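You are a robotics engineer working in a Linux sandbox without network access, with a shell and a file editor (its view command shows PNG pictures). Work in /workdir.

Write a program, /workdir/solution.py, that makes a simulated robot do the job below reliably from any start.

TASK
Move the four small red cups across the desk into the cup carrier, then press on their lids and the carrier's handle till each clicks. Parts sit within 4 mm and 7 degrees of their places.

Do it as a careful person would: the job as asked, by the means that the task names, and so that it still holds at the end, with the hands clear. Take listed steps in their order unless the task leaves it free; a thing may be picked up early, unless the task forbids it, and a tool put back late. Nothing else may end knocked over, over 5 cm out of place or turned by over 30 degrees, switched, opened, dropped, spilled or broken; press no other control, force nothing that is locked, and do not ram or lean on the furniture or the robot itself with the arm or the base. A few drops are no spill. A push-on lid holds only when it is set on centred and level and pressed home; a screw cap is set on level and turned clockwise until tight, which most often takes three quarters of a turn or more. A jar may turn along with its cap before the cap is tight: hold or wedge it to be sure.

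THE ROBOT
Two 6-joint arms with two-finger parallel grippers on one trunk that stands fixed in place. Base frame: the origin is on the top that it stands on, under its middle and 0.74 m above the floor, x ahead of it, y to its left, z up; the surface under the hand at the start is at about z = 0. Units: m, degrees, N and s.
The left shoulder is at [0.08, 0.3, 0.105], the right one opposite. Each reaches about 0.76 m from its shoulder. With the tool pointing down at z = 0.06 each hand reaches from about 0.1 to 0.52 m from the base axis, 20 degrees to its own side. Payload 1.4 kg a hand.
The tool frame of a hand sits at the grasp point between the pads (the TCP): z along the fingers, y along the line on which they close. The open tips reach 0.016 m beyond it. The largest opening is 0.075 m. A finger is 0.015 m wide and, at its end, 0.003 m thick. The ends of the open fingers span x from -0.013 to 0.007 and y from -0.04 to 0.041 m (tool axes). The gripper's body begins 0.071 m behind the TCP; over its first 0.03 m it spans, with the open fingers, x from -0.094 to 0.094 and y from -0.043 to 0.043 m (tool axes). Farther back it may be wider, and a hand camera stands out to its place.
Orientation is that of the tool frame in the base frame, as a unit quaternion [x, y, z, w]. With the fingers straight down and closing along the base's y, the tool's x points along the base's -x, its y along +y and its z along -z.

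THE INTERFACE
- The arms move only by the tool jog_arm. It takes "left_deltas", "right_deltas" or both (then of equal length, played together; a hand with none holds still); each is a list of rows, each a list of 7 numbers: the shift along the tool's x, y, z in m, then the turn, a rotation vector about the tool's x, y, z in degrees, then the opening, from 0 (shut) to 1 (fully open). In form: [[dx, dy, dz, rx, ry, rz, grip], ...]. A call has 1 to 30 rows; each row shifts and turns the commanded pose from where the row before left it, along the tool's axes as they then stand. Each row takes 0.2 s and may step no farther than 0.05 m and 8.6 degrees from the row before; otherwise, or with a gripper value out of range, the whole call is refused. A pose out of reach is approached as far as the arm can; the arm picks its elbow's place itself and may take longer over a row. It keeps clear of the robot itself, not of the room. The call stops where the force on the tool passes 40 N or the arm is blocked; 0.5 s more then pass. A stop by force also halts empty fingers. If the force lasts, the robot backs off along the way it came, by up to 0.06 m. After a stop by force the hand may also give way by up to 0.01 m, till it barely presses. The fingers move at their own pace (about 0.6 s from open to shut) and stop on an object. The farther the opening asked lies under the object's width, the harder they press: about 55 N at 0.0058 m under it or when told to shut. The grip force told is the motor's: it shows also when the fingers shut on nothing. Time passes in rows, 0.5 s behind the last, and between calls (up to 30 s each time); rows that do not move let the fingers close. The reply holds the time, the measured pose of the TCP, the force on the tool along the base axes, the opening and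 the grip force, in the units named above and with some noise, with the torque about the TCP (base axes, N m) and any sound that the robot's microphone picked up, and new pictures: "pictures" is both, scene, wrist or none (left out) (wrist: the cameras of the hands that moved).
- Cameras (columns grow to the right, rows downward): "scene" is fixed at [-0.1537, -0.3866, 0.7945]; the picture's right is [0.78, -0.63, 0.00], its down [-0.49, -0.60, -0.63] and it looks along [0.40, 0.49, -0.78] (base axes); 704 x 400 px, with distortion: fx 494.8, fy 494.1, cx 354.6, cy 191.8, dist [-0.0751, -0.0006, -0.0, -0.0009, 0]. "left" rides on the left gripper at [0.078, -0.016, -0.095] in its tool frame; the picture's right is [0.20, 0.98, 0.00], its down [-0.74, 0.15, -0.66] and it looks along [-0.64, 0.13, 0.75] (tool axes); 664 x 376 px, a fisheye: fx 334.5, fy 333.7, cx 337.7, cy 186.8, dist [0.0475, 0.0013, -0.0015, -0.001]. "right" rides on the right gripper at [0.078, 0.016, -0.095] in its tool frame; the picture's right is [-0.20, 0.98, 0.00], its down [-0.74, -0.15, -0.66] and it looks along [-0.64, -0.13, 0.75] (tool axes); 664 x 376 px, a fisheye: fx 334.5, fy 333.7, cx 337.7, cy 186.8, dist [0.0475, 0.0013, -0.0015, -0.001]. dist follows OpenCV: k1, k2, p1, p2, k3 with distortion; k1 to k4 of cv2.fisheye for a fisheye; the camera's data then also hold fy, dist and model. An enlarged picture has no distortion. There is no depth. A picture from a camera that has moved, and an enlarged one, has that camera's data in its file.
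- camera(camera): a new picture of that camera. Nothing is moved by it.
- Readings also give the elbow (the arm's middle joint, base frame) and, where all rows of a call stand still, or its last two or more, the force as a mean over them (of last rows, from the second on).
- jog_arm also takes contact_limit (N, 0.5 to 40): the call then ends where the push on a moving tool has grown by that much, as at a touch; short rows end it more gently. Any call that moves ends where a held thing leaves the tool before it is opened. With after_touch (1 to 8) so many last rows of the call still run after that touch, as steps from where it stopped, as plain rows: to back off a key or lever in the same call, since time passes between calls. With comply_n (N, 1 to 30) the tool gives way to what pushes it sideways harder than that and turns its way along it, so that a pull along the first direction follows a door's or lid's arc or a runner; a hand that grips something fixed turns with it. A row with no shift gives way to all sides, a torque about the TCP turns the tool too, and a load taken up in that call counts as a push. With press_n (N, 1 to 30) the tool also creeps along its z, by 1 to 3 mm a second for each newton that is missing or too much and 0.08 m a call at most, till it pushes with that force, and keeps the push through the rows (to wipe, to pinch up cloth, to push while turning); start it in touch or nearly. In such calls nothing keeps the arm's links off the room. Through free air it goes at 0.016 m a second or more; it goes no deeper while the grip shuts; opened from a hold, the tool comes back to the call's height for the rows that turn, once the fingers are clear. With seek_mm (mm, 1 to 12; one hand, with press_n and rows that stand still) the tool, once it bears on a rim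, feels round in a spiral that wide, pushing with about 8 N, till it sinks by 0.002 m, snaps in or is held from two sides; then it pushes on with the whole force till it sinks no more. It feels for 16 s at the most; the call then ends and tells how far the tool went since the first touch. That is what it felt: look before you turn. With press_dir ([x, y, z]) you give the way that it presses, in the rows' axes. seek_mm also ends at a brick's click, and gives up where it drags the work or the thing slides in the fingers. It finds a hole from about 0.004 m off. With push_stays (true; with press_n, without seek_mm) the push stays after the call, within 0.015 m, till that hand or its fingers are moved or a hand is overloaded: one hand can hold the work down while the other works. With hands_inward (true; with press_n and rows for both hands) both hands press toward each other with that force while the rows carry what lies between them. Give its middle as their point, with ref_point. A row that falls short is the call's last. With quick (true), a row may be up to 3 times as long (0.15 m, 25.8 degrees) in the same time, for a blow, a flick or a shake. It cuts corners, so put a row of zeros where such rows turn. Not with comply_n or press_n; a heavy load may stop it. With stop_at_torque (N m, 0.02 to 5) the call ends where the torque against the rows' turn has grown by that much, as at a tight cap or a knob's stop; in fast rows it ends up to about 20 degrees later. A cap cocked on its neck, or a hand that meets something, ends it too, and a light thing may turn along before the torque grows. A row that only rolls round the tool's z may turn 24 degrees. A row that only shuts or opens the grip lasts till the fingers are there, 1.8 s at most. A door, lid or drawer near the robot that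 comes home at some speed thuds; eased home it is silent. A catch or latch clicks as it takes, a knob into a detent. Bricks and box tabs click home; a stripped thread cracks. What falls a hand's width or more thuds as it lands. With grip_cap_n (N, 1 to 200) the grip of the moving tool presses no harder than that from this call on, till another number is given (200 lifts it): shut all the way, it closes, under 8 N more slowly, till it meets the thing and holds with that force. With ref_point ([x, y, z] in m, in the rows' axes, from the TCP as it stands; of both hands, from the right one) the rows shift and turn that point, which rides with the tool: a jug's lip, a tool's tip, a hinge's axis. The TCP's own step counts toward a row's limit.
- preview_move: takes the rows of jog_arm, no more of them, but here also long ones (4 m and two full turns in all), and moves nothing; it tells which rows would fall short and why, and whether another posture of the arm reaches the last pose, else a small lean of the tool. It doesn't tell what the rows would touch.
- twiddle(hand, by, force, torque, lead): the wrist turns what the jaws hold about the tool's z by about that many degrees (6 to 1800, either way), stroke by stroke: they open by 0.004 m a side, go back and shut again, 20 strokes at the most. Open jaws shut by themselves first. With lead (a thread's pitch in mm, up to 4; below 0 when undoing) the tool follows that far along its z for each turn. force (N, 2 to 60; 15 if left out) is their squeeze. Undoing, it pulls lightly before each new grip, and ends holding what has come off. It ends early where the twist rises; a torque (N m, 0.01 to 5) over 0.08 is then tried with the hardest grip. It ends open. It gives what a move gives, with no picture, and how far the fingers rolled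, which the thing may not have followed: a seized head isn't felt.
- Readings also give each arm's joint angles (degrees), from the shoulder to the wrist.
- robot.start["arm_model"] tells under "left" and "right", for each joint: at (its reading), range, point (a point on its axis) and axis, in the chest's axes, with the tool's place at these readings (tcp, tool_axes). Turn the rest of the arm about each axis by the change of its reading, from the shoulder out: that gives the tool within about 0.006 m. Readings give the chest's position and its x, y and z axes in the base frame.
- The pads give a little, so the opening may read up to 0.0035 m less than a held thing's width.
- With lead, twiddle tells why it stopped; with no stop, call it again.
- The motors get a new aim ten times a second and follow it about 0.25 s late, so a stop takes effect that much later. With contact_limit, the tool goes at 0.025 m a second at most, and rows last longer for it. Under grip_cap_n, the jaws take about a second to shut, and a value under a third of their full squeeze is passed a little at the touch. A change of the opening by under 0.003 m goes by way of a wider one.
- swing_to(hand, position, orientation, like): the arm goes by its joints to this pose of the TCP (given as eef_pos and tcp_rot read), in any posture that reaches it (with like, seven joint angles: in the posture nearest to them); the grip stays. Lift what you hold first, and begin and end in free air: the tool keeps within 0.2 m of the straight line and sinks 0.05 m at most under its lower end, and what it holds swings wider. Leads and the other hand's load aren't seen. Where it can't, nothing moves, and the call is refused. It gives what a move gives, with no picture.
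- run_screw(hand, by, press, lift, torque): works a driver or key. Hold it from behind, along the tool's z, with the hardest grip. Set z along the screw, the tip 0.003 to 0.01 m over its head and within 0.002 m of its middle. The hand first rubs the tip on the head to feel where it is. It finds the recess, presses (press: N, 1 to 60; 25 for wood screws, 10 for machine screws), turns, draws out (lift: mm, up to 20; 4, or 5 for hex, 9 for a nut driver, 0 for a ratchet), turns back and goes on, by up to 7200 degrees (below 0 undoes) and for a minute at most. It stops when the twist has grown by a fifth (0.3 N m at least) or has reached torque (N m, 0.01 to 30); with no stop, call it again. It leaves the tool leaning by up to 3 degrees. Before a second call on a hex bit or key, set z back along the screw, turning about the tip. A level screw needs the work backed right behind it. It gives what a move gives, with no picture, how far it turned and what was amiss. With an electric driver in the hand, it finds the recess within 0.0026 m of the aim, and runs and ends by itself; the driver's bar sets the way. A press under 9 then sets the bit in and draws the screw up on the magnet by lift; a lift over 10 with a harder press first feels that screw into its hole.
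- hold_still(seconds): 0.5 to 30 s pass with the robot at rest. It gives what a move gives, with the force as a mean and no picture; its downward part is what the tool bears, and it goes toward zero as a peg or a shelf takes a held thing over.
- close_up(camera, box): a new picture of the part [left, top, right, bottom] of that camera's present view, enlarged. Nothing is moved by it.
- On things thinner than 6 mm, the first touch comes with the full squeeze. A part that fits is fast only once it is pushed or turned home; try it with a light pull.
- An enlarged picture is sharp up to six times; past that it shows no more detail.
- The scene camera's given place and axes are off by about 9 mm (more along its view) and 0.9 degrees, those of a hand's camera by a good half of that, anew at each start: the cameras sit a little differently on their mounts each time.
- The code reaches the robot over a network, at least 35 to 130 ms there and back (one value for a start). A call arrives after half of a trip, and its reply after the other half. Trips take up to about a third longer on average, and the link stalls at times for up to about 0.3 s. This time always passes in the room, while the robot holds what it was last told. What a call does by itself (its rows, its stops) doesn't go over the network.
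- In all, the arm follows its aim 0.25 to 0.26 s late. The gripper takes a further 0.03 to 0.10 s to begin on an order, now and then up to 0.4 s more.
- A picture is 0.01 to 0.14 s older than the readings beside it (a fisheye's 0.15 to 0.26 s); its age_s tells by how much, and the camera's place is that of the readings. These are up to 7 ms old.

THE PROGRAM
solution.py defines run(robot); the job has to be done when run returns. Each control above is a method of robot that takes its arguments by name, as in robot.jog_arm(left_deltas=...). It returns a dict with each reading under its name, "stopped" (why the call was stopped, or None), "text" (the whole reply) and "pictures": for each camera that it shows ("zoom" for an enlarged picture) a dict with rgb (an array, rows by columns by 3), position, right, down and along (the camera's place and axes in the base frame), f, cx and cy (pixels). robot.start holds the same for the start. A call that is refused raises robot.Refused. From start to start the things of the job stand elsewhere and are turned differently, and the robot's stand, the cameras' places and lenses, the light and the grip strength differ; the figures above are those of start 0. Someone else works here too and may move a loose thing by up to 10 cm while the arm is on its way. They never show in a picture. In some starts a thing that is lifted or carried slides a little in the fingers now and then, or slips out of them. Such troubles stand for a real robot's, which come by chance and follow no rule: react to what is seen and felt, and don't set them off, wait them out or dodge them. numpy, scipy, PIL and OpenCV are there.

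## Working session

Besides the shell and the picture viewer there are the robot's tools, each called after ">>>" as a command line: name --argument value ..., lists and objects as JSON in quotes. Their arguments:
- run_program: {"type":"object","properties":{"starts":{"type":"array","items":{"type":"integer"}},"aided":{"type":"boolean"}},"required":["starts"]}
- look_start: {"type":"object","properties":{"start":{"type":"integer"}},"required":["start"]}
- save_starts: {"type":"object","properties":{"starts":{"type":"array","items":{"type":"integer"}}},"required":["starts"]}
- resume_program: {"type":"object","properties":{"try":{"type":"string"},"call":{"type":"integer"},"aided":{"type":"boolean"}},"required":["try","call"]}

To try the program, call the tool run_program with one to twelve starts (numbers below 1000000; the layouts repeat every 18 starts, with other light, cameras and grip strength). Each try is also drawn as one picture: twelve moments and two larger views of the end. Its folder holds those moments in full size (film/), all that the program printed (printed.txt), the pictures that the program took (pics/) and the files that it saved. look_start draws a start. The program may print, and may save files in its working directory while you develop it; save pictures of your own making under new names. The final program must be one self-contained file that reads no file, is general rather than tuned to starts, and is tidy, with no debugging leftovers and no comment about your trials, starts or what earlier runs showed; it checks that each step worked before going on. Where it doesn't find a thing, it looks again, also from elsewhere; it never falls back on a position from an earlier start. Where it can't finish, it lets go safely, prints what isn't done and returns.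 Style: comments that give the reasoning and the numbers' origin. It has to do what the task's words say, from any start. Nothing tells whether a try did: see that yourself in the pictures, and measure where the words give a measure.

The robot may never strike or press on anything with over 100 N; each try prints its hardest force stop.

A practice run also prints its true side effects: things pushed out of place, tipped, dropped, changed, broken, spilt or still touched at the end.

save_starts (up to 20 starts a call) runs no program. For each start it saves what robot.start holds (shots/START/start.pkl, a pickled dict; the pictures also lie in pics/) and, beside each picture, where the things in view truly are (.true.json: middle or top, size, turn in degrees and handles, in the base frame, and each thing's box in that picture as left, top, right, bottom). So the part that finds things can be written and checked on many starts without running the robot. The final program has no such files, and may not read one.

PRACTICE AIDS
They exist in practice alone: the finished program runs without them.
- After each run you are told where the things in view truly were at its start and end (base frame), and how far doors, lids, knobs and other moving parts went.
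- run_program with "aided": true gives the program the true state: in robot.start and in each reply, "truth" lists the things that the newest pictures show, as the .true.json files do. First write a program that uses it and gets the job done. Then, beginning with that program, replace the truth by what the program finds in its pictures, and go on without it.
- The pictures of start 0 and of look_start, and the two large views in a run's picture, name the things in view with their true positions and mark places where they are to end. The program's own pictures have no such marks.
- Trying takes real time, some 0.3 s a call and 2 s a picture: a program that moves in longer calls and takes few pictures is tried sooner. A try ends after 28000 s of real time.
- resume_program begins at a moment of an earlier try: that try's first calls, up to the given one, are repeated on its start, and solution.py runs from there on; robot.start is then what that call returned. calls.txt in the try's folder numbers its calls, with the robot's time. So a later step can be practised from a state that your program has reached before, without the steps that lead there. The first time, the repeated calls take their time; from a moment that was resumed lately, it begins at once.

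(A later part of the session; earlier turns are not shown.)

```bash
cd /workdir/dev; cat src/50_desk.py
```

```text
# ---------------------------------------------------------------------------------------- desk

class Desk:
    """What is known of the things on the desk, and the ways and grasps that keep clear of them."""
    area = (-0.02, 0.62, -0.30, 0.58)          # what the arms can reach of it: x, x, y, y
    robot = [(0, 0, 0.055, 1.0), (0.06, 0.3, 0.05, 0.2), (0.06, -0.3, 0.05, 0.2)]    # mast and arms' feet

    def __init__(self):
        self.carrier, self.at, self.home = Carrier(), None, None
        self.loose = {CUP: [], LID: [], HANDLE: []}
        self.tried = []                        # tool poses of the grasps so far; one that failed is shunned

    def fixtures(self, points):
        """Distance to the leaflet and to the next kit, which stand fixed about the carrier's first place.

        The leaflet is a sloping board 0.42 m wide whose foot is 0.21 m behind the carrier; the next
        kit's parts, up to 0.055 m high, begin 0.31 m to its right.
        """
        x, y, z = np.moveaxis(points - self.home * (1, 1, 0), -1, 0)
        leaflet = np.maximum((0.21 + 0.5 * z - x) * 0.89, np.abs(y - 0.015) - 0.22)
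        return np.minimum(leaflet, np.max([y + 0.31, -0.06 - x, z - 0.055], 0))

    def may_hold(self, shape, point):
        """Whether a loose thing can stand there: not in the carrier, on the robot or in the leaflet's print."""
        within = self.at.inverse()(point)
        if np.abs(within[:2]).max() < self.carrier.radius + 0.012:
            return within[2] > 0.008 and all(
                length(within - place) > 0.02 for other, place in self.carrier.parts if other is shape)
        return (all(length(point[:2] - post[:2]) > post[2] + 0.015 for post in self.robot)
                and self.fixtures(point * (1, 1, 0)) > 0)

    def note(self, view, shape, area=None, z=MAT, trusted=True):
        """Enters the things of this shape that the view shows at about that height, and returns them."""
        yaws = np.arange(0, 180, 20) * DEG if shape is HANDLE else (0,)
        found = [pose for pose in view.find(shape, area or self.area, z, yaws) if self.may_hold(shape, pose.p)]
        for pose in found:
            same = [old for old in self.loose[shape] if length((old.p - pose.p)[:2]) < 0.045]
            if trusted or not same:
                self.loose[shape] = [old for old in self.loose[shape] if old not in same] + [pose]
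        return found

    def note_all(self, view, trusted=True):
        for shape in self.loose:
            if self.carrier.empty(shape):
                self.note(view, shape, trusted=trusted)

    def forget(self, shape, point):
        self.loose[shape] = [old for old in self.loose[shape] if length((old.p - point)[:2]) > 0.045]

    def posts(self, without=None):
        """Everything in the way as upright cylinders (x, y, radius, top), but for what stands at a point."""
        things = [(shape, pose) for shape, poses in self.loose.items() for pose in poses]
        posts = list(self.robot)
        if self.at:
            things += [(shape, self.at @ Pose(place)) for shape, place in self.carrier.parts]
            posts += [(*p[:2], 0.04, MAT + self.carrier.height) for p in self.at(grid(*[(-0.047, 0, 0.047)] * 2, (0,)))]
        for shape, pose in things:
            if without is not None and length((pose.p - without)[:2]) < 0.03:
                continue
            if shape is HANDLE:
                posts += [(*p[:2], 0.008, pose.p[2] + shape.height) for p in pose(grid(np.linspace(-0.03, 0.03, 7), (0,), (0,)))]
            else:
                posts.append((*pose.p[:2], shape.radius, pose.p[2] + shape.height))
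        return np.array(posts)

    def clearance(self, points, without=None):
        posts = self.posts(without)
        beside = length(points[:, None, :2] - posts[:, :2]) - posts[:, 2]
        above = points[:, 2:] - posts[:, 3]
        gaps = np.where((beside > 0) & (above > 0), np.hypot(beside, above), np.maximum(beside, above))
        return min(gaps.min(), self.fixtures(points).min()) if self.at else gaps.min()

    def route(self, arm, goal):
        """Corners of a way up, across and down to the goal: the shortest that clears everything by 0.02 m."""
        start, cloud, options = arm.pose, arm.cloud(arm.gap), []
        middle = arm.between(start, goal, 0.5)
        outward = turn(arm.bearing(middle.p) * Z) @ X
        lowest = max(start.p[2], goal.p[2])
        for top in np.arange(lowest, max(lowest, 0.23) + 0.005, 0.02):
            for bow in (0, -0.05, -0.1, 0.05):
                corners = [start, middle.moved(bow * outward), goal] if bow else [start, goal]
                try:
                    corners = [arm.reachable(pose.moved((top - pose.p[2]) * Z), arm.angles)[0] for pose in corners]
                except Setback:
                    continue
                legs = list(zip(corners, corners[1:]))
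                poses = [arm.between(a, b, share) for a, b in legs for share in np.linspace(0, 1, 13)]
                clear = min(self.clearance(pose(cloud)) for pose in poses)
                cost = sum(length(b.p - a.p) for a, b in legs) + 2 * top + 30 * max(0.02 - clear, 0)
                options.append((cost, corners))
                if clear >= 0.02:
                    break
            if options and clear >= 0.02:
                break
        if not options:
            raise Setback(f'the {arm.side} hand has no way to {goal.p.round(3)}')
        corners = min(options, key=lambda option: option[0])[1]
        # A rise or a descent of a few millimetres is made on the way across.
        return corners[int(corners[0].p[2] - start.p[2] < 0.004):-1] + [corners[-1]] * int(
            corners[-1].p[2] - goal.p[2] > 0.004) + [goal]

    def grasp(self, arm, thing, seat):
        """The best way for this arm to hold the thing, and to bring it to its seat.

        Returns its cost, about 1 for each millimetre of room that is lacking, and the tool's pose in the
        thing's frame; or infinity and None.
        """
        shape, bearing = seat.shape, arm.bearing(thing.p)
        cloud, options, frame = arm.cloud(arm.opening, loaded=False), [], gripping_frame(shape, thing)
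        yaws = (0, np.pi) if shape is HANDLE else bearing + np.arange(-90, 91, 15) * DEG
        for pitch, yaw in grid((10, 15, 20, 25, 30), yaws):
            hold = pinch(shape, yaw, pitch * DEG)
            tool = frame @ hold
            clear = min(self.clearance(tool(cloud) + rise * Z, thing.p) for rise in (0, 0.03))
            aside = np.arccos(np.cos(heading(-tool.R[:, 0]) - bearing)) / DEG
            # On a lid that lies aslant the closing line should be level, or a finger lands on the mat.
            slant = abs(tool.R[2, 1]) / DEG
            cost = abs(pitch - 14) / 5 + aside / 30 + slant / 2 + 1000 * max(0.015 - clear, 0)
            cost += 3 * sum(length(tool.less(old) / np.repeat((0.02, 12 * DEG), 3)) < 1 for old in self.tried)
            options.append((cost, hold, pitch * DEG))
        # The robot stops an arm that passes within 0.11 m of the mast, or reaches that near the other's foot.
        room = min(length(np.linspace(arm.base, thing.p, 20)[:, :2]).min() - 0.115,
                   length((thing.p - arm.base * (1, -1, 1))[:2]) - 0.18)
        for cost, hold, pitch in sorted(options, key=lambda option: option[0]):
            poses = [(frame @ hold).moved(rise * Z) for rise in (-0.008, 0.03)]
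            if shape is not HANDLE:
                place = self.at(seat.place) + (shape.entry + 0.015) * Z
                poses.append(Pose(place) @ pinch(shape, arm.bearing(place), pitch - 2 * DEG))
            if all(arm.solve(pose) is not None for pose in poses):
                return cost + 300 * max(-room, 0), hold
        return np.inf, None


def around(point, reach):
    return point[0] - reach, point[0] + reach, point[1] - reach, point[1] + reach


def gripping_frame(shape, thing):
    """A thing's pose; for a round one without its spin, which the camera cannot see."""
    return thing if shape is HANDLE else Pose(thing.p, turn(swing(Z, thing.R[:, 2])))


def pinch(shape, yaw, pitch):
    """The tool's pose in the frame of a thing that it holds."""
    if shape is CUP:
        # The rim is the widest part; it lies 23 mm above the fingertips, which leaves it room to slide.
        point, height = np.array([-0.006, 0, -0.007]), CUP.height
    elif shape is LID:
        # The skirt is only 6 mm high, so the tips go down to the desk; they touch 3 mm before they seem to.
        point, height = np.array([0, 0, 0.013]), 0.003 + 0.003 * np.cos(pitch) + 0.0055 * np.sin(pitch)
    else:
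        # The pads lie across both bars of the loop, so that it cannot swing.
        point, height = np.array([-0.004, 0, 0]), 0.083
    axes = pointing(yaw, pitch)
    return Pose(height * Z - axes @ point, axes)
```

```bash
cd /workdir/dev; cat src/60_job.py
```

```text
# ----------------------------------------------------------------------------------------- job

class Job:
    high = 0.18                                # the fingertips pass over the handle, the tallest thing
    patience = 20                              # setbacks before the job is given up
    tries = 4                                  # misses at a seat before the part is grasped anew

    def __init__(self, robot):
        self.robot, self.desk = robot, Desk()
        self.left, self.right = Arm(robot, 'left'), Arm(robot, 'right')
        self.arm = self.left                   # the arm at work; the other one waits at its side
        self.origin, self.seat = None, None    # where its load comes from, and where it is to go
        self.misses = 0                        # how often that load has not gone in
        self.visits = []                       # which arm went for a thing, and where

    # Looking about.

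    def lookout(self, bearing, aside=0, radius=0.18):
        """A high pose from where the camera sees outward; the bearing counts toward the other arm."""
        way = -DEG if self.arm is self.left else DEG
        p = self.arm.base + radius * turn(bearing * way * Z) @ X + self.high * Z
        return Pose(p, pointing((bearing + aside) * way, 10 * DEG))

    def go(self, goal):
        self.arm.move(*self.desk.route(self.arm, goal))

    def park(self):
        self.go(self.lookout(-25, radius=0.22))

    def use(self, arm):
        """Makes this the arm at work."""
        if arm is not self.arm:
            self.park()
            self.arm = arm
        if not arm.awake:
            self.wake()

    def wake(self):
        """Looks round, and calibrates the camera by its fingers and the joints by the carrier."""
        arm, desk, snapshots, sightings = self.arm, self.desk, [], []
        for bearing in (-20, 10, 40) if arm is self.left else (-10, 20, 50):
            self.go(self.lookout(bearing))
            arm.wait(1)
            snapshots.append(arm.snapshot())
        arm.calibrate(snapshots)
        seen = place = self.find_carrier()
        # Sightings from far and near, and with the hand turned, tell the joints' errors apart.
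        snapshots.insert(0, arm.snapshot())
        for aside in (-35, 35):
            self.go(self.vantage(seen(desk.carrier.height * Z), self.high, aside))
            snapshots.append(arm.snapshot())
        # The arms' readings differ by a centimetre or two; much more means that the carrier was moved.
        known = desk.at is not None and length((seen.p - desk.at.p)[:2]) < 0.04
        for snapshot in snapshots[:1] + snapshots[:0:-1]:
            view = arm.view(snapshot)
            found = view.fit(desk.carrier, place, (0.01, 0.01, 0.01, 0.03, 0.03, 0.04), 0.022)
            if found.support > desk.carrier.support and found.seen > 0.3:
                sightings.append((snapshot, view.pose.inverse() @ found))
                place = arm.anchor(sightings, desk.at if known else seen, known)
        if not sightings:
            raise Setback('the carrier is not where it was')
        desk.at = place
        desk.home = desk.at.p if desk.home is None else desk.home
        for snapshot in snapshots[1:]:
            desk.note_all(arm.view(snapshot))
        arm.awake = True

    def find_carrier(self):
        """The carrier's pose as seen from here, or else from one lookout after another."""
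        desk = self.desk
        yaws = np.arange(-45, 45, 6) * DEG + (heading(desk.at.R[:, 0]) if desk.at else 0)
        for place in (None, (20,), (45,), (65,), (40, 0, 0.26), (10, 0, 0.26)):
            if place:
                self.go(self.lookout(*place))
            view = self.arm.view()
            # A wrist that is off by 4 degrees makes it seem 0.018 m higher or lower.
            for rise in (0, -0.018, 0.018):
                for pose in view.find(desk.carrier, (0.1, 0.52, -0.2, 0.42), MAT + rise, yaws):
                    # The plate looks the same every quarter turn; only the slot tells which way it lies.
                    slot = grid((-0.0055, 0.0055), (0,), (desk.carrier.height,))
                    quarters = [pose, pose @ Pose(R=turn(np.pi / 2 * Z))][:1 if desk.at else 2]
                    return max(quarters, key=lambda quarter: view.cues_at(quarter(slot))[:, DARK].sum())
        raise Failed('the carrier was not found')

    def track(self, view, search):
        """Measures the carrier anew; tells whether it was about where it had been."""
        desk = self.desk
        seen = view.fit(desk.carrier, desk.at, (0.006, 0.006, 0.005, 0.012, 0.012, 0.025), search)
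        if seen.support > 0.45:
            desk.at = seen
        return seen.support > 0.45

    def survey(self):
        """Lifts both hands over everything, parks the right one, and finds the things of the job."""
        for arm in (self.left, self.right):
            arm.move(arm.pose.moved((self.high - arm.pose.p[2]) * Z - 0.02 * X))
        self.arm = self.right
        self.use(self.left)
        self.glance()
        # The tall things must be known before a hand goes low.
        self.look_for(CUP)
        self.look_for(HANDLE)

    def glance(self):
        """Adds what the fixed camera shows; the carrier in its picture tells how far off it sits."""
        desk, picture = self.desk, self.robot.start['pictures']['scene']
        corners = View(picture, camera_pose(picture)).pixels(grid(desk.area[:2], desk.area[2:], (0, 0.1)))
        size = picture['rgb'].shape[1::-1]
        box = np.r_[np.clip(corners.min(0), 0, size), np.clip(corners.max(0), 0, size)]
        picture = self.robot.close_up(camera='scene', box=[int(side) for side in box])['pictures']['zoom']
        view = View(picture, camera_pose(picture))
        seen = view.fit(desk.carrier, desk.at, (0.02, 0.02, 0.015, 0.012, 0.012, 0.02), 0.045)
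        if seen.support > 0.55:
            view.pose = desk.at @ seen.inverse() @ view.pose
            desk.note_all(view, trusted=False)

    def look_for(self, shape):
        """Looks from one place after another, until a loose thing is known for each of the shape's seats."""
        left, right, desk = self.left, self.right, self.desk
        # The last ones look across, at what stands close to the arm's foot or in the hand's shadow.
        places = [(left, 40), (left, 0), (left, 70), (left, -35), (right, 50), (right, 15), (right, 80),
                  (left, -30, 80, 0.25), (left, 30, -80, 0.25), (left, 35, 70, 0.3)]
        for arm, *place in places:
            if len(desk.loose[shape]) >= len(desk.carrier.empty(shape)):
                return
            self.use(arm)
            self.go(self.lookout(*place))
            desk.note_all(arm.view())
            if len(desk.loose[shape]) < len(desk.carrier.empty(shape)):
                self.glance()
        if not desk.loose[shape]:
            raise Failed(f'no loose {shape.name} was found')

    def vantage(self, point, height, aside=0):
        """A pose at this height from where the point shows in the free part of the picture."""
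        arm, poses = self.arm, []
        yaw = arm.bearing(point) + aside * DEG
        for back in np.arange(0, 0.2, 0.008):
            pose = Pose(point * (1, 1, 0) - back * turn(yaw * Z) @ X + height * Z, pointing(yaw, 10 * DEG))
            if poses and length((pose.p - arm.base)[:2]) < 0.17:
                break
            with suppress(Setback):
                poses.append(arm.reachable(pose)[0])
                # The picture begins 9 degrees off the tool's z axis, and the fingers begin at 35.
                if swing(Z, unit((poses[-1].inverse()(point) - arm.mount.p) * (1, 0, 1)))[1] < -24 * DEG:
                    break
        if not poses:
            raise Setback(f'the {arm.side} hand cannot look at {point.round(3)}')
        return poses[-1]

    def look_at(self, point, height, aside=0):
        self.go(self.vantage(point, height, aside))
        return self.arm.view()

    def sits(self, view, seat):
        """Whether the view shows the seat's part at its place, to within the task's 4 mm and 7 degrees."""
        place = self.desk.at @ Pose(seat.place)
        seen = view.fit(seat.shape, place, [0.003] * 3 + [0.06] * 3, 0.004)
        # A bare rim has nearly a lid's outline, but not its colour.
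        return (seen.support > 0.45 and length(seen.p - place.p) < 0.004 and length(seen.less(place)[3:]) < 7 * DEG
                and (seat.shape is not LID or view.coloured(LID, seen)))

    def review(self):
        """Looks down on the carrier, and corrects the list of what sits in it or has fallen on it."""
        desk, seats = self.desk, self.desk.carrier.seats
        height = self.high + 0.03 + 0.02 * (self.arm.load is HANDLE)
        view = self.look_at(desk.at(0.065 * Z), height)
        if not self.track(view, 0.014):
            desk.at = self.find_carrier()
            view = self.look_at(desk.at(0.065 * Z), height)
            self.track(view, 0.014)
        if self.arm.load:
            return
        # A part that had been seated counts as gone only if it fails to show from other sides too.
        shown = {seat for seat in seats if self.sits(view, seat)}
        for aside in (-35, 35):
            # Under a lid a cup hardly shows.
            shown |= {cup for cup, lid in zip(seats[:4], seats[4:]) if lid in shown}
            if doubtful := [seat for seat in seats if seat.filled and seat not in shown]:
                view = self.look_at(desk.at(0.065 * Z), height, aside)
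                self.track(view, 0.014)
                shown |= {seat for seat in doubtful if self.sits(view, seat)}
        # Only a click fills a seat for a lid or the handle; a cup needs none.
        for seat in seats:
            seat.filled = seat in shown and (seat.filled or seat.shape is CUP)
        desk.note_all(view)
        for shape, z in ((CUP, desk.carrier.height), (LID, CUP.height)):
            if len(desk.loose[shape]) < len(desk.carrier.empty(shape)):
                desk.note(view, shape, around(desk.at.p, desk.carrier.radius), desk.at.p[2] + z)

    # Taking.

    def choose(self, shape):
        """Which arm takes which loose thing to which seat."""
        desk, seats, options = self.desk, self.desk.carrier.empty(shape), []
        # The left arm reaches every seat. It fills the far holes first, so that it never reaches over a cup,
        # and leaves the lids near the right arm for last.
        away = self.left.base if shape is CUP else self.right.base
        far = max(seats, key=lambda seat: length(desk.at(seat.place) - away))
        near = min(seats, key=lambda seat: length(desk.at(seat.place) - self.right.base))
        for thing in desk.loose[shape]:
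            # Each visit in vain makes another thing or the other arm likelier; changing arms costs about as much.
            left, right = (desk.grasp(arm, thing, seat)[0] + 2 * (arm is self.right)
                           + 2 * sum(other is arm and length(place - thing.p) < 0.03 for other, place in self.visits)
                           for arm, seat in ((self.left, far), (self.right, near)))
            # The right arm goes first, since it reaches only the nearer seats.
            if right < left:
                options.append((right - 10 - 10 * (left == np.inf), self.right, thing, near))
            elif left < np.inf:
                options.append((left + 10 * length(thing.p - self.left.base), self.left, thing, far))
        if not options:
            desk.loose[shape] = []
            raise Setback(f'no {shape.name} is within reach')
        _, arm, thing, seat = min(options, key=lambda option: option[0])
        self.visits.append((arm, thing.p))
        return arm, thing, seat

    def fetch(self, shape):
        """Chooses a loose thing, looks at it from close by, and picks it up."""
        desk = self.desk
        if not desk.loose[shape]:
            self.look_for(shape)
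        arm, thing, self.seat = self.choose(shape)
        self.use(arm)
        view = self.look_at(thing(shape.height / 2 * Z), max(thing.p[2], MAT) + shape.height + 0.06)
        desk.forget(shape, thing.p)
        found = desk.note(view, shape, around(thing.p, 0.03), thing.p[2])
        desk.note_all(view)
        hold = desk.grasp(arm, found[0], self.seat)[1] if found else None
        if not hold:
            raise Setback(f'a {shape.name} is not where it was')
        self.take(shape, found[0], hold)

    def follow(self, shape, thing, search):
        """The thing's pose in a new picture."""
        now = self.arm.view().fit(shape, thing, (0.006, 0.006, 0.004, 0.04, 0.04, 0.04), search)
        if now.support < 0.7 * shape.support:
            self.desk.forget(shape, thing.p)
            raise Setback(f'a {shape.name} is not where it was')
        return now

    def take(self, shape, thing, hold):
        """Brings the open fingers down round the thing in steps, looking before each, and lifts it."""
        arm = self.arm
        over = shape.height + 0.019 - hold.p[2]                    # the rise that puts the tips at its top
        self.desk.tried.append(gripping_frame(shape, thing) @ hold)
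        self.go((gripping_frame(shape, thing) @ hold).moved((over + 0.025) * Z))
        thing = self.follow(shape, thing, 0.014)
        arm.settle((gripping_frame(shape, thing) @ hold).moved((over + 0.005) * Z), 0.002)
        thing = self.follow(shape, thing, 0.008)
        # The tips stay off the desk while the hand is centred: there they would stick.
        lift = 0.006 * Z * (shape is LID)
        for _ in range(2):
            arm.settle((gripping_frame(shape, thing) @ hold).moved(lift), 0.0014)
            thing = self.follow(shape, thing, 0.005)
            grasp = gripping_frame(shape, thing) @ hold
            if length((grasp.p + lift - arm.pose.p) * (1, 1, 0.5)) < 0.0026:
                break
        if shape is LID:
            arm.move(grasp.moved(-0.0045 * Z), step=0.006, touch=True)
        arm.held, arm.width = arm.pose.inverse() @ gripping_frame(shape, thing), np.median(shape.widths)
        if shape is not HANDLE:                # a round thing's y axis is taken along the closing line
            arm.held.R = arm.held.R @ turn((heading(arm.held.R[1]) - np.pi / 2) * Z)
        self.origin = arm.pose @ arm.held
        # Under 8 N the fingers close slowly, and do not flick what the first of them meets.
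        arm.fingers(0, grip_cap_n=CUP.squeeze)
        arm.fingers(0, grip_cap_n=shape.squeeze)
        self.desk.forget(shape, thing.p)
        if not shape.gaps[0] < arm.gap < shape.gaps[1]:
            raise Setback(f'the fingers did not close on the {shape.name}')
        arm.load = shape
        arm.move(arm.pose.moved(0.028 * Z), step=0.012)
        # If it does not sit as it was meant to, it is set down again at once.
        meant, self.misses = arm.held, self.tries
        self.inspect()
        if shape is not HANDLE and length(arm.held.less(meant)[:5] / (0.008, 0.008, 0.008, 0.2, 0.2)) > 1:
            raise Setback(f'the {shape.name} slid in the fingers')
        self.misses = 0

    def inspect(self, sunk=0.0):
        """Measures how the load sits in the fingers; returns the view, with the load masked."""
        arm, shape = self.arm, self.arm.load
        snapshot = arm.snapshot()
        view, tool = arm.view(snapshot, loaded=False), arm.pose
        # Between flat pads it stays centred; it can slide along them and swing about the closing line.
        # A lid can also ride up one of them.
        spread = (0.003, 0.002, 0.003, 0.06 if shape is LID else 0.02, 0.06, 0.02)

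        def best(guesses, widths, search):
            fits = [(view.fit(Squeezed(shape, width, sunk), guess, spread, search, tool.R), width)
                    for guess in guesses for width in widths]
            return max(fits, key=lambda fit: fit[0].merit)

        seen, width = best([tool @ arm.held], shape.widths, 0.005)
        if seen.support < 0.65:
            guesses = [(tool @ Pose(R=turn(angle * DEG * Y)) @ arm.held).moved(slide * Z)
                       for angle, slide in grid(range(-30, 31, 6), (-0.016, 0, 0.016))]
            seen, width = best([best([seen, *guesses], [arm.width], 0.012)[0]], shape.widths, 0)
        if seen.support < 0.45 or shape is LID and abs(seen.R[:, 2] @ tool.R[:, 1]) > np.sin(8 * DEG):
            self.misses += 2
            raise Setback(f'the {shape.name} does not sit in the fingers as it should')
        arm.held, arm.width = tool.inverse() @ seen, width
        return arm.view(snapshot)

    # Placing.

    def carry(self, rise):
        """The tool pose at which the load stands square over its seat, turned no more than needed."""
        arm = self.arm
        # Should the pictures mislead, later tries feel round the seat by about the width of its chamfer.
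        aside = 0.0018 * turn(self.misses * np.pi / 2 * Z) @ X * (self.misses > 1)
        place, load = self.desk.at @ Pose(self.seat.place + aside + rise * Z), arm.pose @ arm.held
        if arm.load is HANDLE:
            axes = place.R @ turn(np.pi * Z * (place.R[:, 0] @ load.R[:, 0] < 0))
        else:
            axes = turn(swing(load.R[:, 2], place.R[:, 2])) @ load.R
        return Pose(place.p, axes) @ arm.held.inverse()

    def offset(self):
        """Where the load's foot is, from its seat."""
        return self.desk.at.inverse()(self.arm.pose(self.arm.held.p)) - self.seat.place

    def approach(self):
        """Like carry at the seat, with the hand turned about a round load to where it has most room."""
        arm, place, level = self.arm, self.desk.at(self.seat.place), self.carry(0)
        options, cloud = [], arm.cloud(arm.gap + 0.012, loaded=False)
        for aside in () if arm.load is HANDLE else np.arange(-45, 46, 15):
            spin = turn((arm.bearing(place) + aside * DEG - heading(-level.R[:, 0])) * Z)
            tool = Pose(place + spin @ (level.p - place), spin @ level.R)
            if arm.solve(tool.moved((arm.load.entry + 0.008) * Z)) is not None:
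                options.append((abs(aside) / 30 - 1000 * min(self.desk.clearance(tool(cloud), place), 0.012), tool))
        return min(options, key=lambda option: option[0])[1] if options else level

    def align(self):
        """Brings the load's foot down over its seat in stages, looking before each."""
        arm, entry, stages = self.arm, self.arm.load.entry, self.arm.load.stages
        self.go(self.approach().moved((entry + stages[0]) * Z))
        for count in range(1, len(stages) + 4):
            # Lower down, the shadows in the cup would be taken for a lid's own edges.
            view = self.inspect() if arm.load is not LID or count == 1 else arm.view()
            if not self.track(view, 0.014 if count == 1 else 0.005):
                raise Setback('the carrier is not where it was')
            last = count >= len(stages) - 1
            aim = self.carry(entry + stages[min(count, len(stages) - 1)])
            miss = aim(arm.held.p) - arm.pose(arm.held.p)
            # The joints stick and slip by 0.3 degrees, or 1.3 mm: less than that cannot be made up for.
            if last and length(miss[:2]) < 0.0013 and abs(miss[2]) < 0.008:
                break
            arm.settle(aim, 0.0008 if last else 0.0014, arm.held.p)

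    def astray(self):
        """Whether the load has been driven aside, as it is where it rides on the edge of its seat."""
        return length(self.offset()[:2]) > 0.005

    def enter(self):
        """Lowers the handle's tab into its slot, pushing with 10 N at the most; tells whether it went in."""
        for depth in (0.006, 0.009, 0.012, 0.016):
            self.arm.move(self.carry(HANDLE.entry - depth), step=0.005, touch=True)
            if self.astray() or self.offset()[2] < HANDLE.entry - 0.005:
                return not self.astray()
        return False

    def lower(self):
        """Lowers a cup into its hole, and on to just over the floor; tells whether it got there."""
        # A cup that is caught slides in the fingers at 3 N, which is lost in the friction: only the camera tells.
        for rise, step in ((CUP.entry - 0.009, 0.005), (0.003, 0.008)):
            self.arm.move(self.carry(rise), step=step)
            self.track(self.inspect(sunk=CUP.entry - rise), 0.004)
            if self.astray() or self.offset()[2] > rise + 0.007:
                return False
        return True

    def press(self):
        """Presses the load home, harder each time up to about 20 N; tells whether it clicked."""
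        arm, clicks = self.arm, self.arm.clicks
        try:
            for depth in (0, 0.008, 0.016, 0.026):
                if arm.clicks == clicks and arm.force[2] < 25 and not self.astray():
                    arm.move(self.carry(-depth), step=0.012 if depth else 0.005, touch=True)
            arm.move(arm.pose)                 # takes the push off, or the hand would lunge when it lets go
        except Setback:
            if arm.clicks == clicks:
                raise
        return arm.clicks > clicks

    def let_go(self, height):
        """Opens the fingers a little, rises to this height, and only there opens them wide."""
        arm = self.arm
        arm.load = None
        # A last step of only a few millimetres would not be made, so it is made at once.
        gap = arm.gap + 0.013 if arm.gap < 0.057 else arm.opening
        if arm.grip < 1:
            arm.fingers(gap)
        if arm.pose.p[2] < height - 0.01:
            arm.move(arm.pose.moved((height - arm.pose.p[2]) * Z), step=0.015)
        if arm.grip < 1:
            arm.fingers(arm.opening)

    def put(self):
        """Brings the load home, lets go of it, and checks that it stays."""
        shape, seat = self.arm.load, self.seat
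        self.align()
        if not (self.lower() if shape is CUP else (shape is LID or self.enter()) and self.press()):
            self.misses += 1
            raise Setback(f'the {shape.name} did not go home')
        seat.filled = True
        self.let_go(self.desk.at(seat.place)[2] + shape.height + 0.04)
        view = self.arm.view()
        if not (self.track(view, 0.006) and self.sits(view, seat)):
            raise Setback(f'the {shape.name} is not seen in its seat')

    def put_back(self):
        """Sets the load down where it was taken from."""
        arm, shape = self.arm, self.arm.load
        self.go((self.origin @ arm.held.inverse()).moved(0.035 * Z))
        with suppress(Setback):
            self.inspect()
        tool = self.origin @ arm.held.inverse()
        arm.settle(tool.moved(0.022 * Z), 0.001, arm.held.p)
        arm.move(tool.moved(-0.003 * Z), step=0.008, touch=True)
        arm.move(arm.pose)
        self.desk.loose[shape].append(self.origin)
        self.let_go(self.high)

    # The whole job.

    def recover(self):
        """Gets the hand clear after a setback, and finds out how things stand."""
        arm, desk = self.arm, self.desk
        arm.wait(4)                            # fingers that have lost their load shut meanwhile
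        if arm.load:
            arm.move(arm.pose.moved(max(arm.load.entry + 0.03 - self.offset()[2], 0.02) * Z), step=0.012)
            # A new grasp may do better; the handle has only the one, and stands badly by itself.
            if self.misses < self.tries or arm.load is HANDLE:
                return self.review()
            self.put_back()
        self.let_go(self.high)
        if arm.awake:
            desk.note_all(arm.view())
            self.review()
        for seat in desk.carrier.empty()[:1]:
            self.look_for(seat.shape)

    def work(self):
        """Fills the seats in the task's order, and looks them all over at the end."""
        carrier = self.desk.carrier
        while carrier.empty():
            if not self.arm.load:
                self.fetch(carrier.empty()[0].shape)
            self.put()
            if not carrier.empty():
                self.review()

    def persist(self):
        """Works on through setbacks; returns why it gave up, or None."""
        for setbacks in range(self.patience):
            try:
                if not self.left.awake:
                    self.survey()
                elif setbacks:
                    self.recover()
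                return self.work()
            except Failed as failure:
                return failure
            except Exception as setback:       # a refused call or a fit that breaks down is a setback too
                reason = setback
                print(f'Trying again: {setback}.')
        return reason

    def withdraw(self):
        """Leaves the hand empty and clear of the work."""
        for _ in range(3):
            try:
                if self.arm.load:
                    self.put_back()
                self.let_go(self.high)
                return self.park()
            except Exception as setback:
                print(f'While withdrawing: {setback}.')


def run(robot):
    job = Job(robot)
    reason = job.persist()
    job.withdraw()
    names = [seat.shape.name for seat in job.desk.carrier.empty()]
    if reason:
        print(f'Not done, since {reason}. Not in place: {", ".join(names) or "none known"}.')
    else:
        print('Done: the four cups are in the carrier, and their lids and the handle have clicked home.')
```

```bash
cd /workdir/dev; cat debug.py; cat lib.py; cat ed.py; cat lg.sh; cat show.py; cat t22.py; cat sm.py
```

```text
# ---- development wrapper ----
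import pickle as _pk, traceback as _tb, sys as _sys, time as _time
_f = open('log.txt', 'w'); _V = []; _N = [0]; _JOB = []; _CALLS = []
def _fmt(x): return str(np.round(x, 1).tolist()).replace(' ', '') if isinstance(x, np.ndarray) else str(x)
def P(*a): print(*map(_fmt, a), file=_f, flush=True)
def _who(n=2):
    out = []; f = _sys._getframe(n)
    while f and len(out) < 2:
        nm = f.f_code.co_name
        if nm[0] not in '_<' and nm not in ('jog', 'snapshot', 'run', 'wait', 'best'): out.append(nm)
        f = f.f_back
    return '<'.join(out)
class _Proxy:
    def __init__(s, r): s._r = r; s.start = r.start; s.Refused = r.Refused
    def __getattr__(s, name):
        def _call(**k):
            r = getattr(s._r, name)(**k); _N[0] += 1; _CALLS.append((name, k, {a: b for a, b in r.items() if a != 'pictures'}))
            side = 'right' if 'right_deltas' in k or k.get('camera') == 'right' else 'left'
            extra = [l for l in r['text'].split('\n') if l and not l.startswith(('left_', 'right_', 'chest', 'time', 'left joints', 'right joints'))]
            if name == 'jog_arm':
                P(f'#{_N[0]}', r['time'], side[0], _who(), f'n{len(k[side + "_deltas"])}', np.array(r[side + '_eef_pos']) * 1e3, 'F', np.array(r[side + '_contact_force']), 'gap %.1f %.0fN' % (r[side + '_finger_gap'] * 1e3, r[side + '_gripper_force']),
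                  *[f'{a}={b}' for a, b in k.items() if not a.endswith(('deltas', 'dir'))], r['stopped'] or '', *extra)
            elif name not in ('camera', 'close_up'): P(f'#{_N[0]}', name, *extra)
            return r
        return _call
_vi = View.__init__
def _init(s, picture, pose):
    _vi(s, picture, pose); s.n = _N[0]; s.pic = picture; s.fits = []; _flush(); _V.append(s)
View.__init__ = _init
_fit = View.fit
def _myfit(s, shape, guess, spread, search=0.0, axes=np.eye(3)):
    p = _fit(s, shape, guess, spread, search, axes); w = _who()
    if not w.startswith('find') or p.support > shape.support:
        P(f'   v{s.n}', w, getattr(shape, 'name', 0) or (f'held{shape.scale[1]:.3f}' if hasattr(shape, 'scale') else 'fingers'), p.p * 1e3, 'd', (p.p - guess.p) * 1e3, 'tilt', swing(Z, p.R[:, 2])[:2] / DEG, 'yaw %.1f' % (heading(p.R[:, 0]) / DEG), 'sup %.2f/%.2f seen %.2f' % (p.support, p.merit, p.seen), 'sd', p.spread[:3] * 1e3)
        Pn, Nn, Cn = s.outline(shape, p); off, sc, found, shown = s.edges(Pn, Nn, Cn, 2)
        s.fits.append((type(shape).__name__, p.p, p.R, s.pixels(Pn)[shown], (found & (np.abs(off) < 1))[shown], guess.p, guess.R))
    return p
View.fit = _myfit
_DUMP = []
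def _flush():
    while _V:
        v = _V.pop(0)
        if not v.fits and (not v.n or v.pic is _JOB[0].robot.start['pictures']['scene']): continue
        _DUMP.append(dict(n=v.n, pic={k: x for k, x in v.pic.items() if k != 'rgb'}, jpg=cv2.imencode('.png', v.pic['rgb'])[1], p=v.pose.p, R=v.pose.R, fits=v.fits, hidden=np.packbits(v.cues[..., HIDDEN] > 0)))
_mv = Arm.move
def _move(s, *c, **k):
    _mv(s, *c, **k); e = c[-1]
    _f.seek(_f.tell() - 1); P(' err', (s.pose.p - e.p) * 1e3, 'rot', turn_vector(s.pose.R @ e.R.T) / DEG, *(['off', _JOB[0].offset() * 1e3] if s.load and length(_JOB[0].offset()) < 0.05 else []))
Arm.move = _move
_nd = Arm.nudge
def _nudge(s, e, J):
    _nd(s, e, J); _f.seek(_f.tell() - 1); P(' e', length(e[:2]).round(1), length(e).round(1), 'went', s.went / DEG)
Arm.nudge = _nudge
def _sb(s, *a):
    Exception.__init__(s, *a)
    if _who().split('<')[0] != 'reachable' or 'route' not in _who(): P('!!', *a, _who())
Setback.__init__ = _sb
_ji = Job.__init__
def _jinit(s, robot): _ji(s, robot); _JOB.append(s)
Job.__init__ = _jinit
_run = run
def run(robot):
    t = _time.process_time()
    try: _run(_Proxy(robot))
    except BaseException: P(*[l.strip() for l in _tb.format_exc().splitlines() if not l.startswith('    ')][-5:]); print(_tb.format_exc().splitlines()[-1])
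    finally:
        _flush(); _pk.dump(_DUMP, open('views.pkl', 'wb')); _pk.dump(({a: b for a, b in robot.start.items() if a != 'pictures'}, _CALLS), open('calls.pkl', 'wb'))
        for a in (_JOB[0].left, _JOB[0].right): P(a.side, 'bend', a.bend / DEG, 'offset', a.offset * 1e3, 'mount', a.mount.p * 1e3, 'clicks', a.clicks, 'fric', a.friction)
        P('cpu', round(_time.process_time() - t), 'calls', _N[0])
_print = print
def print(*a, **k):
    e = _sys.exc_info()[1]
    if e is not None and not isinstance(e, Setback): P('!! EXC', *[l.strip() for l in _tb.format_exc().splitlines() if not l.startswith('    ')][-5:])
    _print(*a, **k)
import glob,os,pickle,json,time
_d=os.path.dirname(os.path.abspath(__file__))
exec(''.join(open(f).read() for f in sorted(glob.glob(_d+'/src/[0-9]*.py'))))
np.set_printoptions(precision=1,suppress=True,linewidth=200)
def png(f):
    d=json.load(open(f[:-4]+'.json')); d['rgb']=cv2.imread(f)[...,::-1].copy(); return d
def start(s): return pickle.load(open(f'{_d}/../shots/{s}/start.pkl','rb'))
def truth(s,name):
    T={}
    for c in ['scene','left','right']:
        for t in json.load(open(f'{_d}/../shots/{s}/pics/000_{c}.true.json'))['things']: T[(t['name'],tuple(t['centre']))]=t
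    return [t for t in T.values() if name in t['name']]
def overlay(view,items,k=2):
    im=cv2.resize(view.rgb[...,::-1],None,fx=k,fy=k,interpolation=cv2.INTER_CUBIC).clip(0,255)
    im=(255*(im/255.)**0.65).astype(np.uint8)
    h=cv2.resize(view.cues[...,HIDDEN].astype(np.uint8),None,fx=k,fy=k,interpolation=cv2.INTER_NEAREST)
    cv2.drawContours(im,cv2.findContours(h,cv2.RETR_LIST,cv2.CHAIN_APPROX_SIMPLE)[0],-1,(255,0,255),1)
    for shape,pose in items:
        P,N,C=view.outline(shape,pose); off,sc,found,shown=view.edges(P,N,C,2)
        for u,o,f,s in zip(view.pixels(P),off,found,shown):
            if s and np.abs(u).max()<1e4: cv2.circle(im,tuple(int(v) for v in ((u+0.5)*k-0.5)*8),9,(0,255,0) if f and abs(o)<1 else (0,255,255),-1,cv2.LINE_AA,3)
    return im
def rundir(n): n=str(n).split(":")+["*"]; return glob.glob(f"{_d}/../runs/{int(n[0]):03d}_start{n[1]}")[0]
def views(n):
    out={}
    for v in pickle.load(open(rundir(n)+'/views.pkl','rb')):
        if v['n'] in out:
            out[v['n']].fits+=[(f[0],Pose(f[1],f[2]),Pose(f[5],f[6])) for f in v['fits']]; continue
        V=View(dict(v['pic'],rgb=cv2.imdecode(v['jpg'],1)),Pose(v['p'],v['R'])); V.mask=np.unpackbits(v['hidden'])[:V.rgb[...,0].size].reshape(V.rgb.shape[:2])
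        V.fits=[(f[0],Pose(f[1],f[2]),Pose(f[5],f[6])) for f in v['fits']]; out[v['n']]=V
    return out
def calls(n): return pickle.load(open(rundir(n)+'/calls.pkl','rb'))
class Rob:
    def __init__(s,n): s.start=dict(calls(n)[0],pictures=start(0)['pictures'])
def sub(f,a,b):
    f='/workdir/dev/src/'+{'A':'40_arm.py','S':'20_shapes.py','V':'30_vision.py','D':'50_desk.py','J':'60_job.py','H':'10_head.py'}[f]
    s=open(f).read(); assert s.count(a)==1,(f,a,s.count(a)); open(f,'w').write(s.replace(a,b))
def cut(f,a,b,new):
    """replace from the start of a up to the start of b"""
    f='/workdir/dev/src/'+{'A':'40_arm.py','S':'20_shapes.py','V':'30_vision.py','D':'50_desk.py','J':'60_job.py','H':'10_head.py'}[f]
    s=open(f).read(); assert s.count(a)==1,(f,a,s.count(a)); i=s.index(a); j=s.index(b,i+1); open(f,'w').write(s[:i]+new+s[j:])
#!/bin/bash
# lg.sh run:start from to [all]  (call numbers); of the fits of a held part only the best is shown
d=$(ls -d /workdir/runs/$(printf %03d ${1%%:*})_start${1##*:})
python3 - $d/log.txt $2 $3 "$4" <<'PY'
import sys,re
n=0; best=None
def flush():
    global best
    if best: print(best[1]+(' (%d)'%best[3]))
    best=None
for l in open(sys.argv[1]):
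    l=re.sub(r' sd \[.*','',l.rstrip())[:200]
    m=re.match(r'#(\d+)|   v(\d+)',l)
    if m: n=int(m.group(1) or m.group(2))
    if not int(sys.argv[2])<=n<=int(sys.argv[3]): continue
    if 'find<note' in l and not sys.argv[4]: continue
    if re.search(r' held[01]',l):
        merit=float(re.search(r'sup \S+/(\S+)',l).group(1))
        if best and best[2]!=n: flush()
        c=best[3]+1 if best else 1
        best=(merit,l,n,c) if not best or merit>best[0] else (*best[:3],c)
        continue
    flush(); print(l)
flush()
PY
# usage: show.py run scale cols n n n ...   (n = call number; optional crop n:x0,y0,x1,y1)
import sys,pickle,glob,cv2,numpy as np
run=glob.glob("/workdir/runs/%03d_start%s"%(int(sys.argv[1].split(":")[0]),(sys.argv[1].split(":")+["*"])[1]))[0]; k=float(sys.argv[2]); cols=int(sys.argv[3]); D=pickle.load(open(run+'/views.pkl','rb')); ims=[]
for a in sys.argv[4:]:
    raw=a.endswith('r'); n,*c=a.rstrip('r').split(':'); vs=[v for v in D if v['n']==int(n)]
    for v in vs[:1] if raw else vs:
        im=cv2.imdecode(v['jpg'],1)[...,::-1]; h,w=im.shape[:2]; x0,y0,x1,y1=map(int,c[0].split(',')) if c else (0,0,w,h); z=k*min(664/(x1-x0),376/(y1-y0))
        im=cv2.resize(im[y0:y1,x0:x1],None,fx=z,fy=z,interpolation=cv2.INTER_CUBIC); im=(255*(im/255.)**0.65).astype(np.uint8)
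        for f in ([] if raw else v['fits']):
            for u,g in zip(f[3],f[4]):
                cv2.circle(im,tuple(int(t) for t in ((u-(x0,y0)+0.5)*z-0.5)*8),8,(0,255,0) if g else (0,255,255),-1,cv2.LINE_AA,3)
        o=np.zeros((int(376*k)+2,int(664*k)+2,3),np.uint8); o[:im.shape[0],:im.shape[1]]=im; cv2.putText(o,n,(4,16),0,0.6,(255,0,255),2); ims.append(o)
while len(ims)%cols: ims.append(np.zeros_like(ims[0]))
cv2.imwrite('/workdir/dev/a.png',np.vstack([np.hstack(ims[i:i+cols]) for i in range(0,len(ims),cols)]))
# offline test of inspect on recorded pictures: run n_prev n
from lib import *
import sys
def test(run,n0,n,shape,sunk=0):
    V=views(run); J=Job(Rob(run)); a=J.arm; D=pickle.load(open(rundir(run)+'/views.pkl','rb'))
    for v in D:
        for f in v['fits']:
            if f[0]=='Fingers' and not a.awake: a.mount=Pose(f[1],f[2]).inverse()@Pose(v['p'],v['R']); a.awake=True
    tool0=V[n0].pose@a.mount.inverse(); tool=V[n].pose@a.mount.inverse()
    a.held=tool0.inverse()@[f for f in V[n0].fits if f[0]=='Squeezed'][0][1]; a.load=shape; a.width=0.91
    C=calls(run)[1]; a.read([c[2] for c in C[:n] if c[0]=='jog_arm'][-1]); a.reading=tool
    v=[v for v in D if v['n']==n][0]; pic=dict(v['pic'],rgb=cv2.imdecode(v['jpg'],1))
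    a.snapshot=lambda:(pic,tool,a.jacobian,a.gap); old=a.held; t=time.time()
    try: view=J.inspect(sunk)
    except Setback as e: print(run,n,e); return overlay(V[n],[],1)
    f=a.view(loaded=False); s=f.fit(Squeezed(shape,a.width,sunk),tool@a.held,[1e-4]*6)
    print(run,n,'w',a.width,'moved',a.held.less(old)[:3]*1e3,a.held.less(old)[3:]/DEG,'foot',(tool@a.held).p*1e3,'sup',s.support,time.time()-t)
    return overlay(f,[(Squeezed(shape,a.width,sunk),tool@a.held)],1)
ims=[test('21:20',122,125,CUP,0.006),test('21:20',122,131,CUP),test('21:19',128,133,CUP,0.006),test('21:19',128,139,CUP),test('19:0',63,65,CUP),test('19:0',63,74,CUP,0.006)]
cv2.imwrite('a.png',np.vstack([np.hstack(ims[i:i+2]) for i in (0,2,4)]))
# summary of runs: python3 sm.py 19
import sys,glob,re
for d in sorted(glob.glob('/workdir/runs/%03d_*'%int(sys.argv[1]))):
    L=open(d+'/log.txt').read().split('\n'); last=''
    print('==',d[14:],'nudges',sum('nudge<' in l for l in L),'snaps',sum('snap' in l for l in L),L[-2])
    for l in L:
        if l.startswith('#'): last=' '.join(l.split()[:3])
        if l.startswith('!!') or 'File' in l or re.search('heard: (?!snap)',l) or 'stopped' in l or 'reach' in l: print('  ',last if l[0]!='#' else '',l[:230])
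    print('  ',' | '.join(l[l.index('bend'):] for l in L if ' bend ' in l))
```

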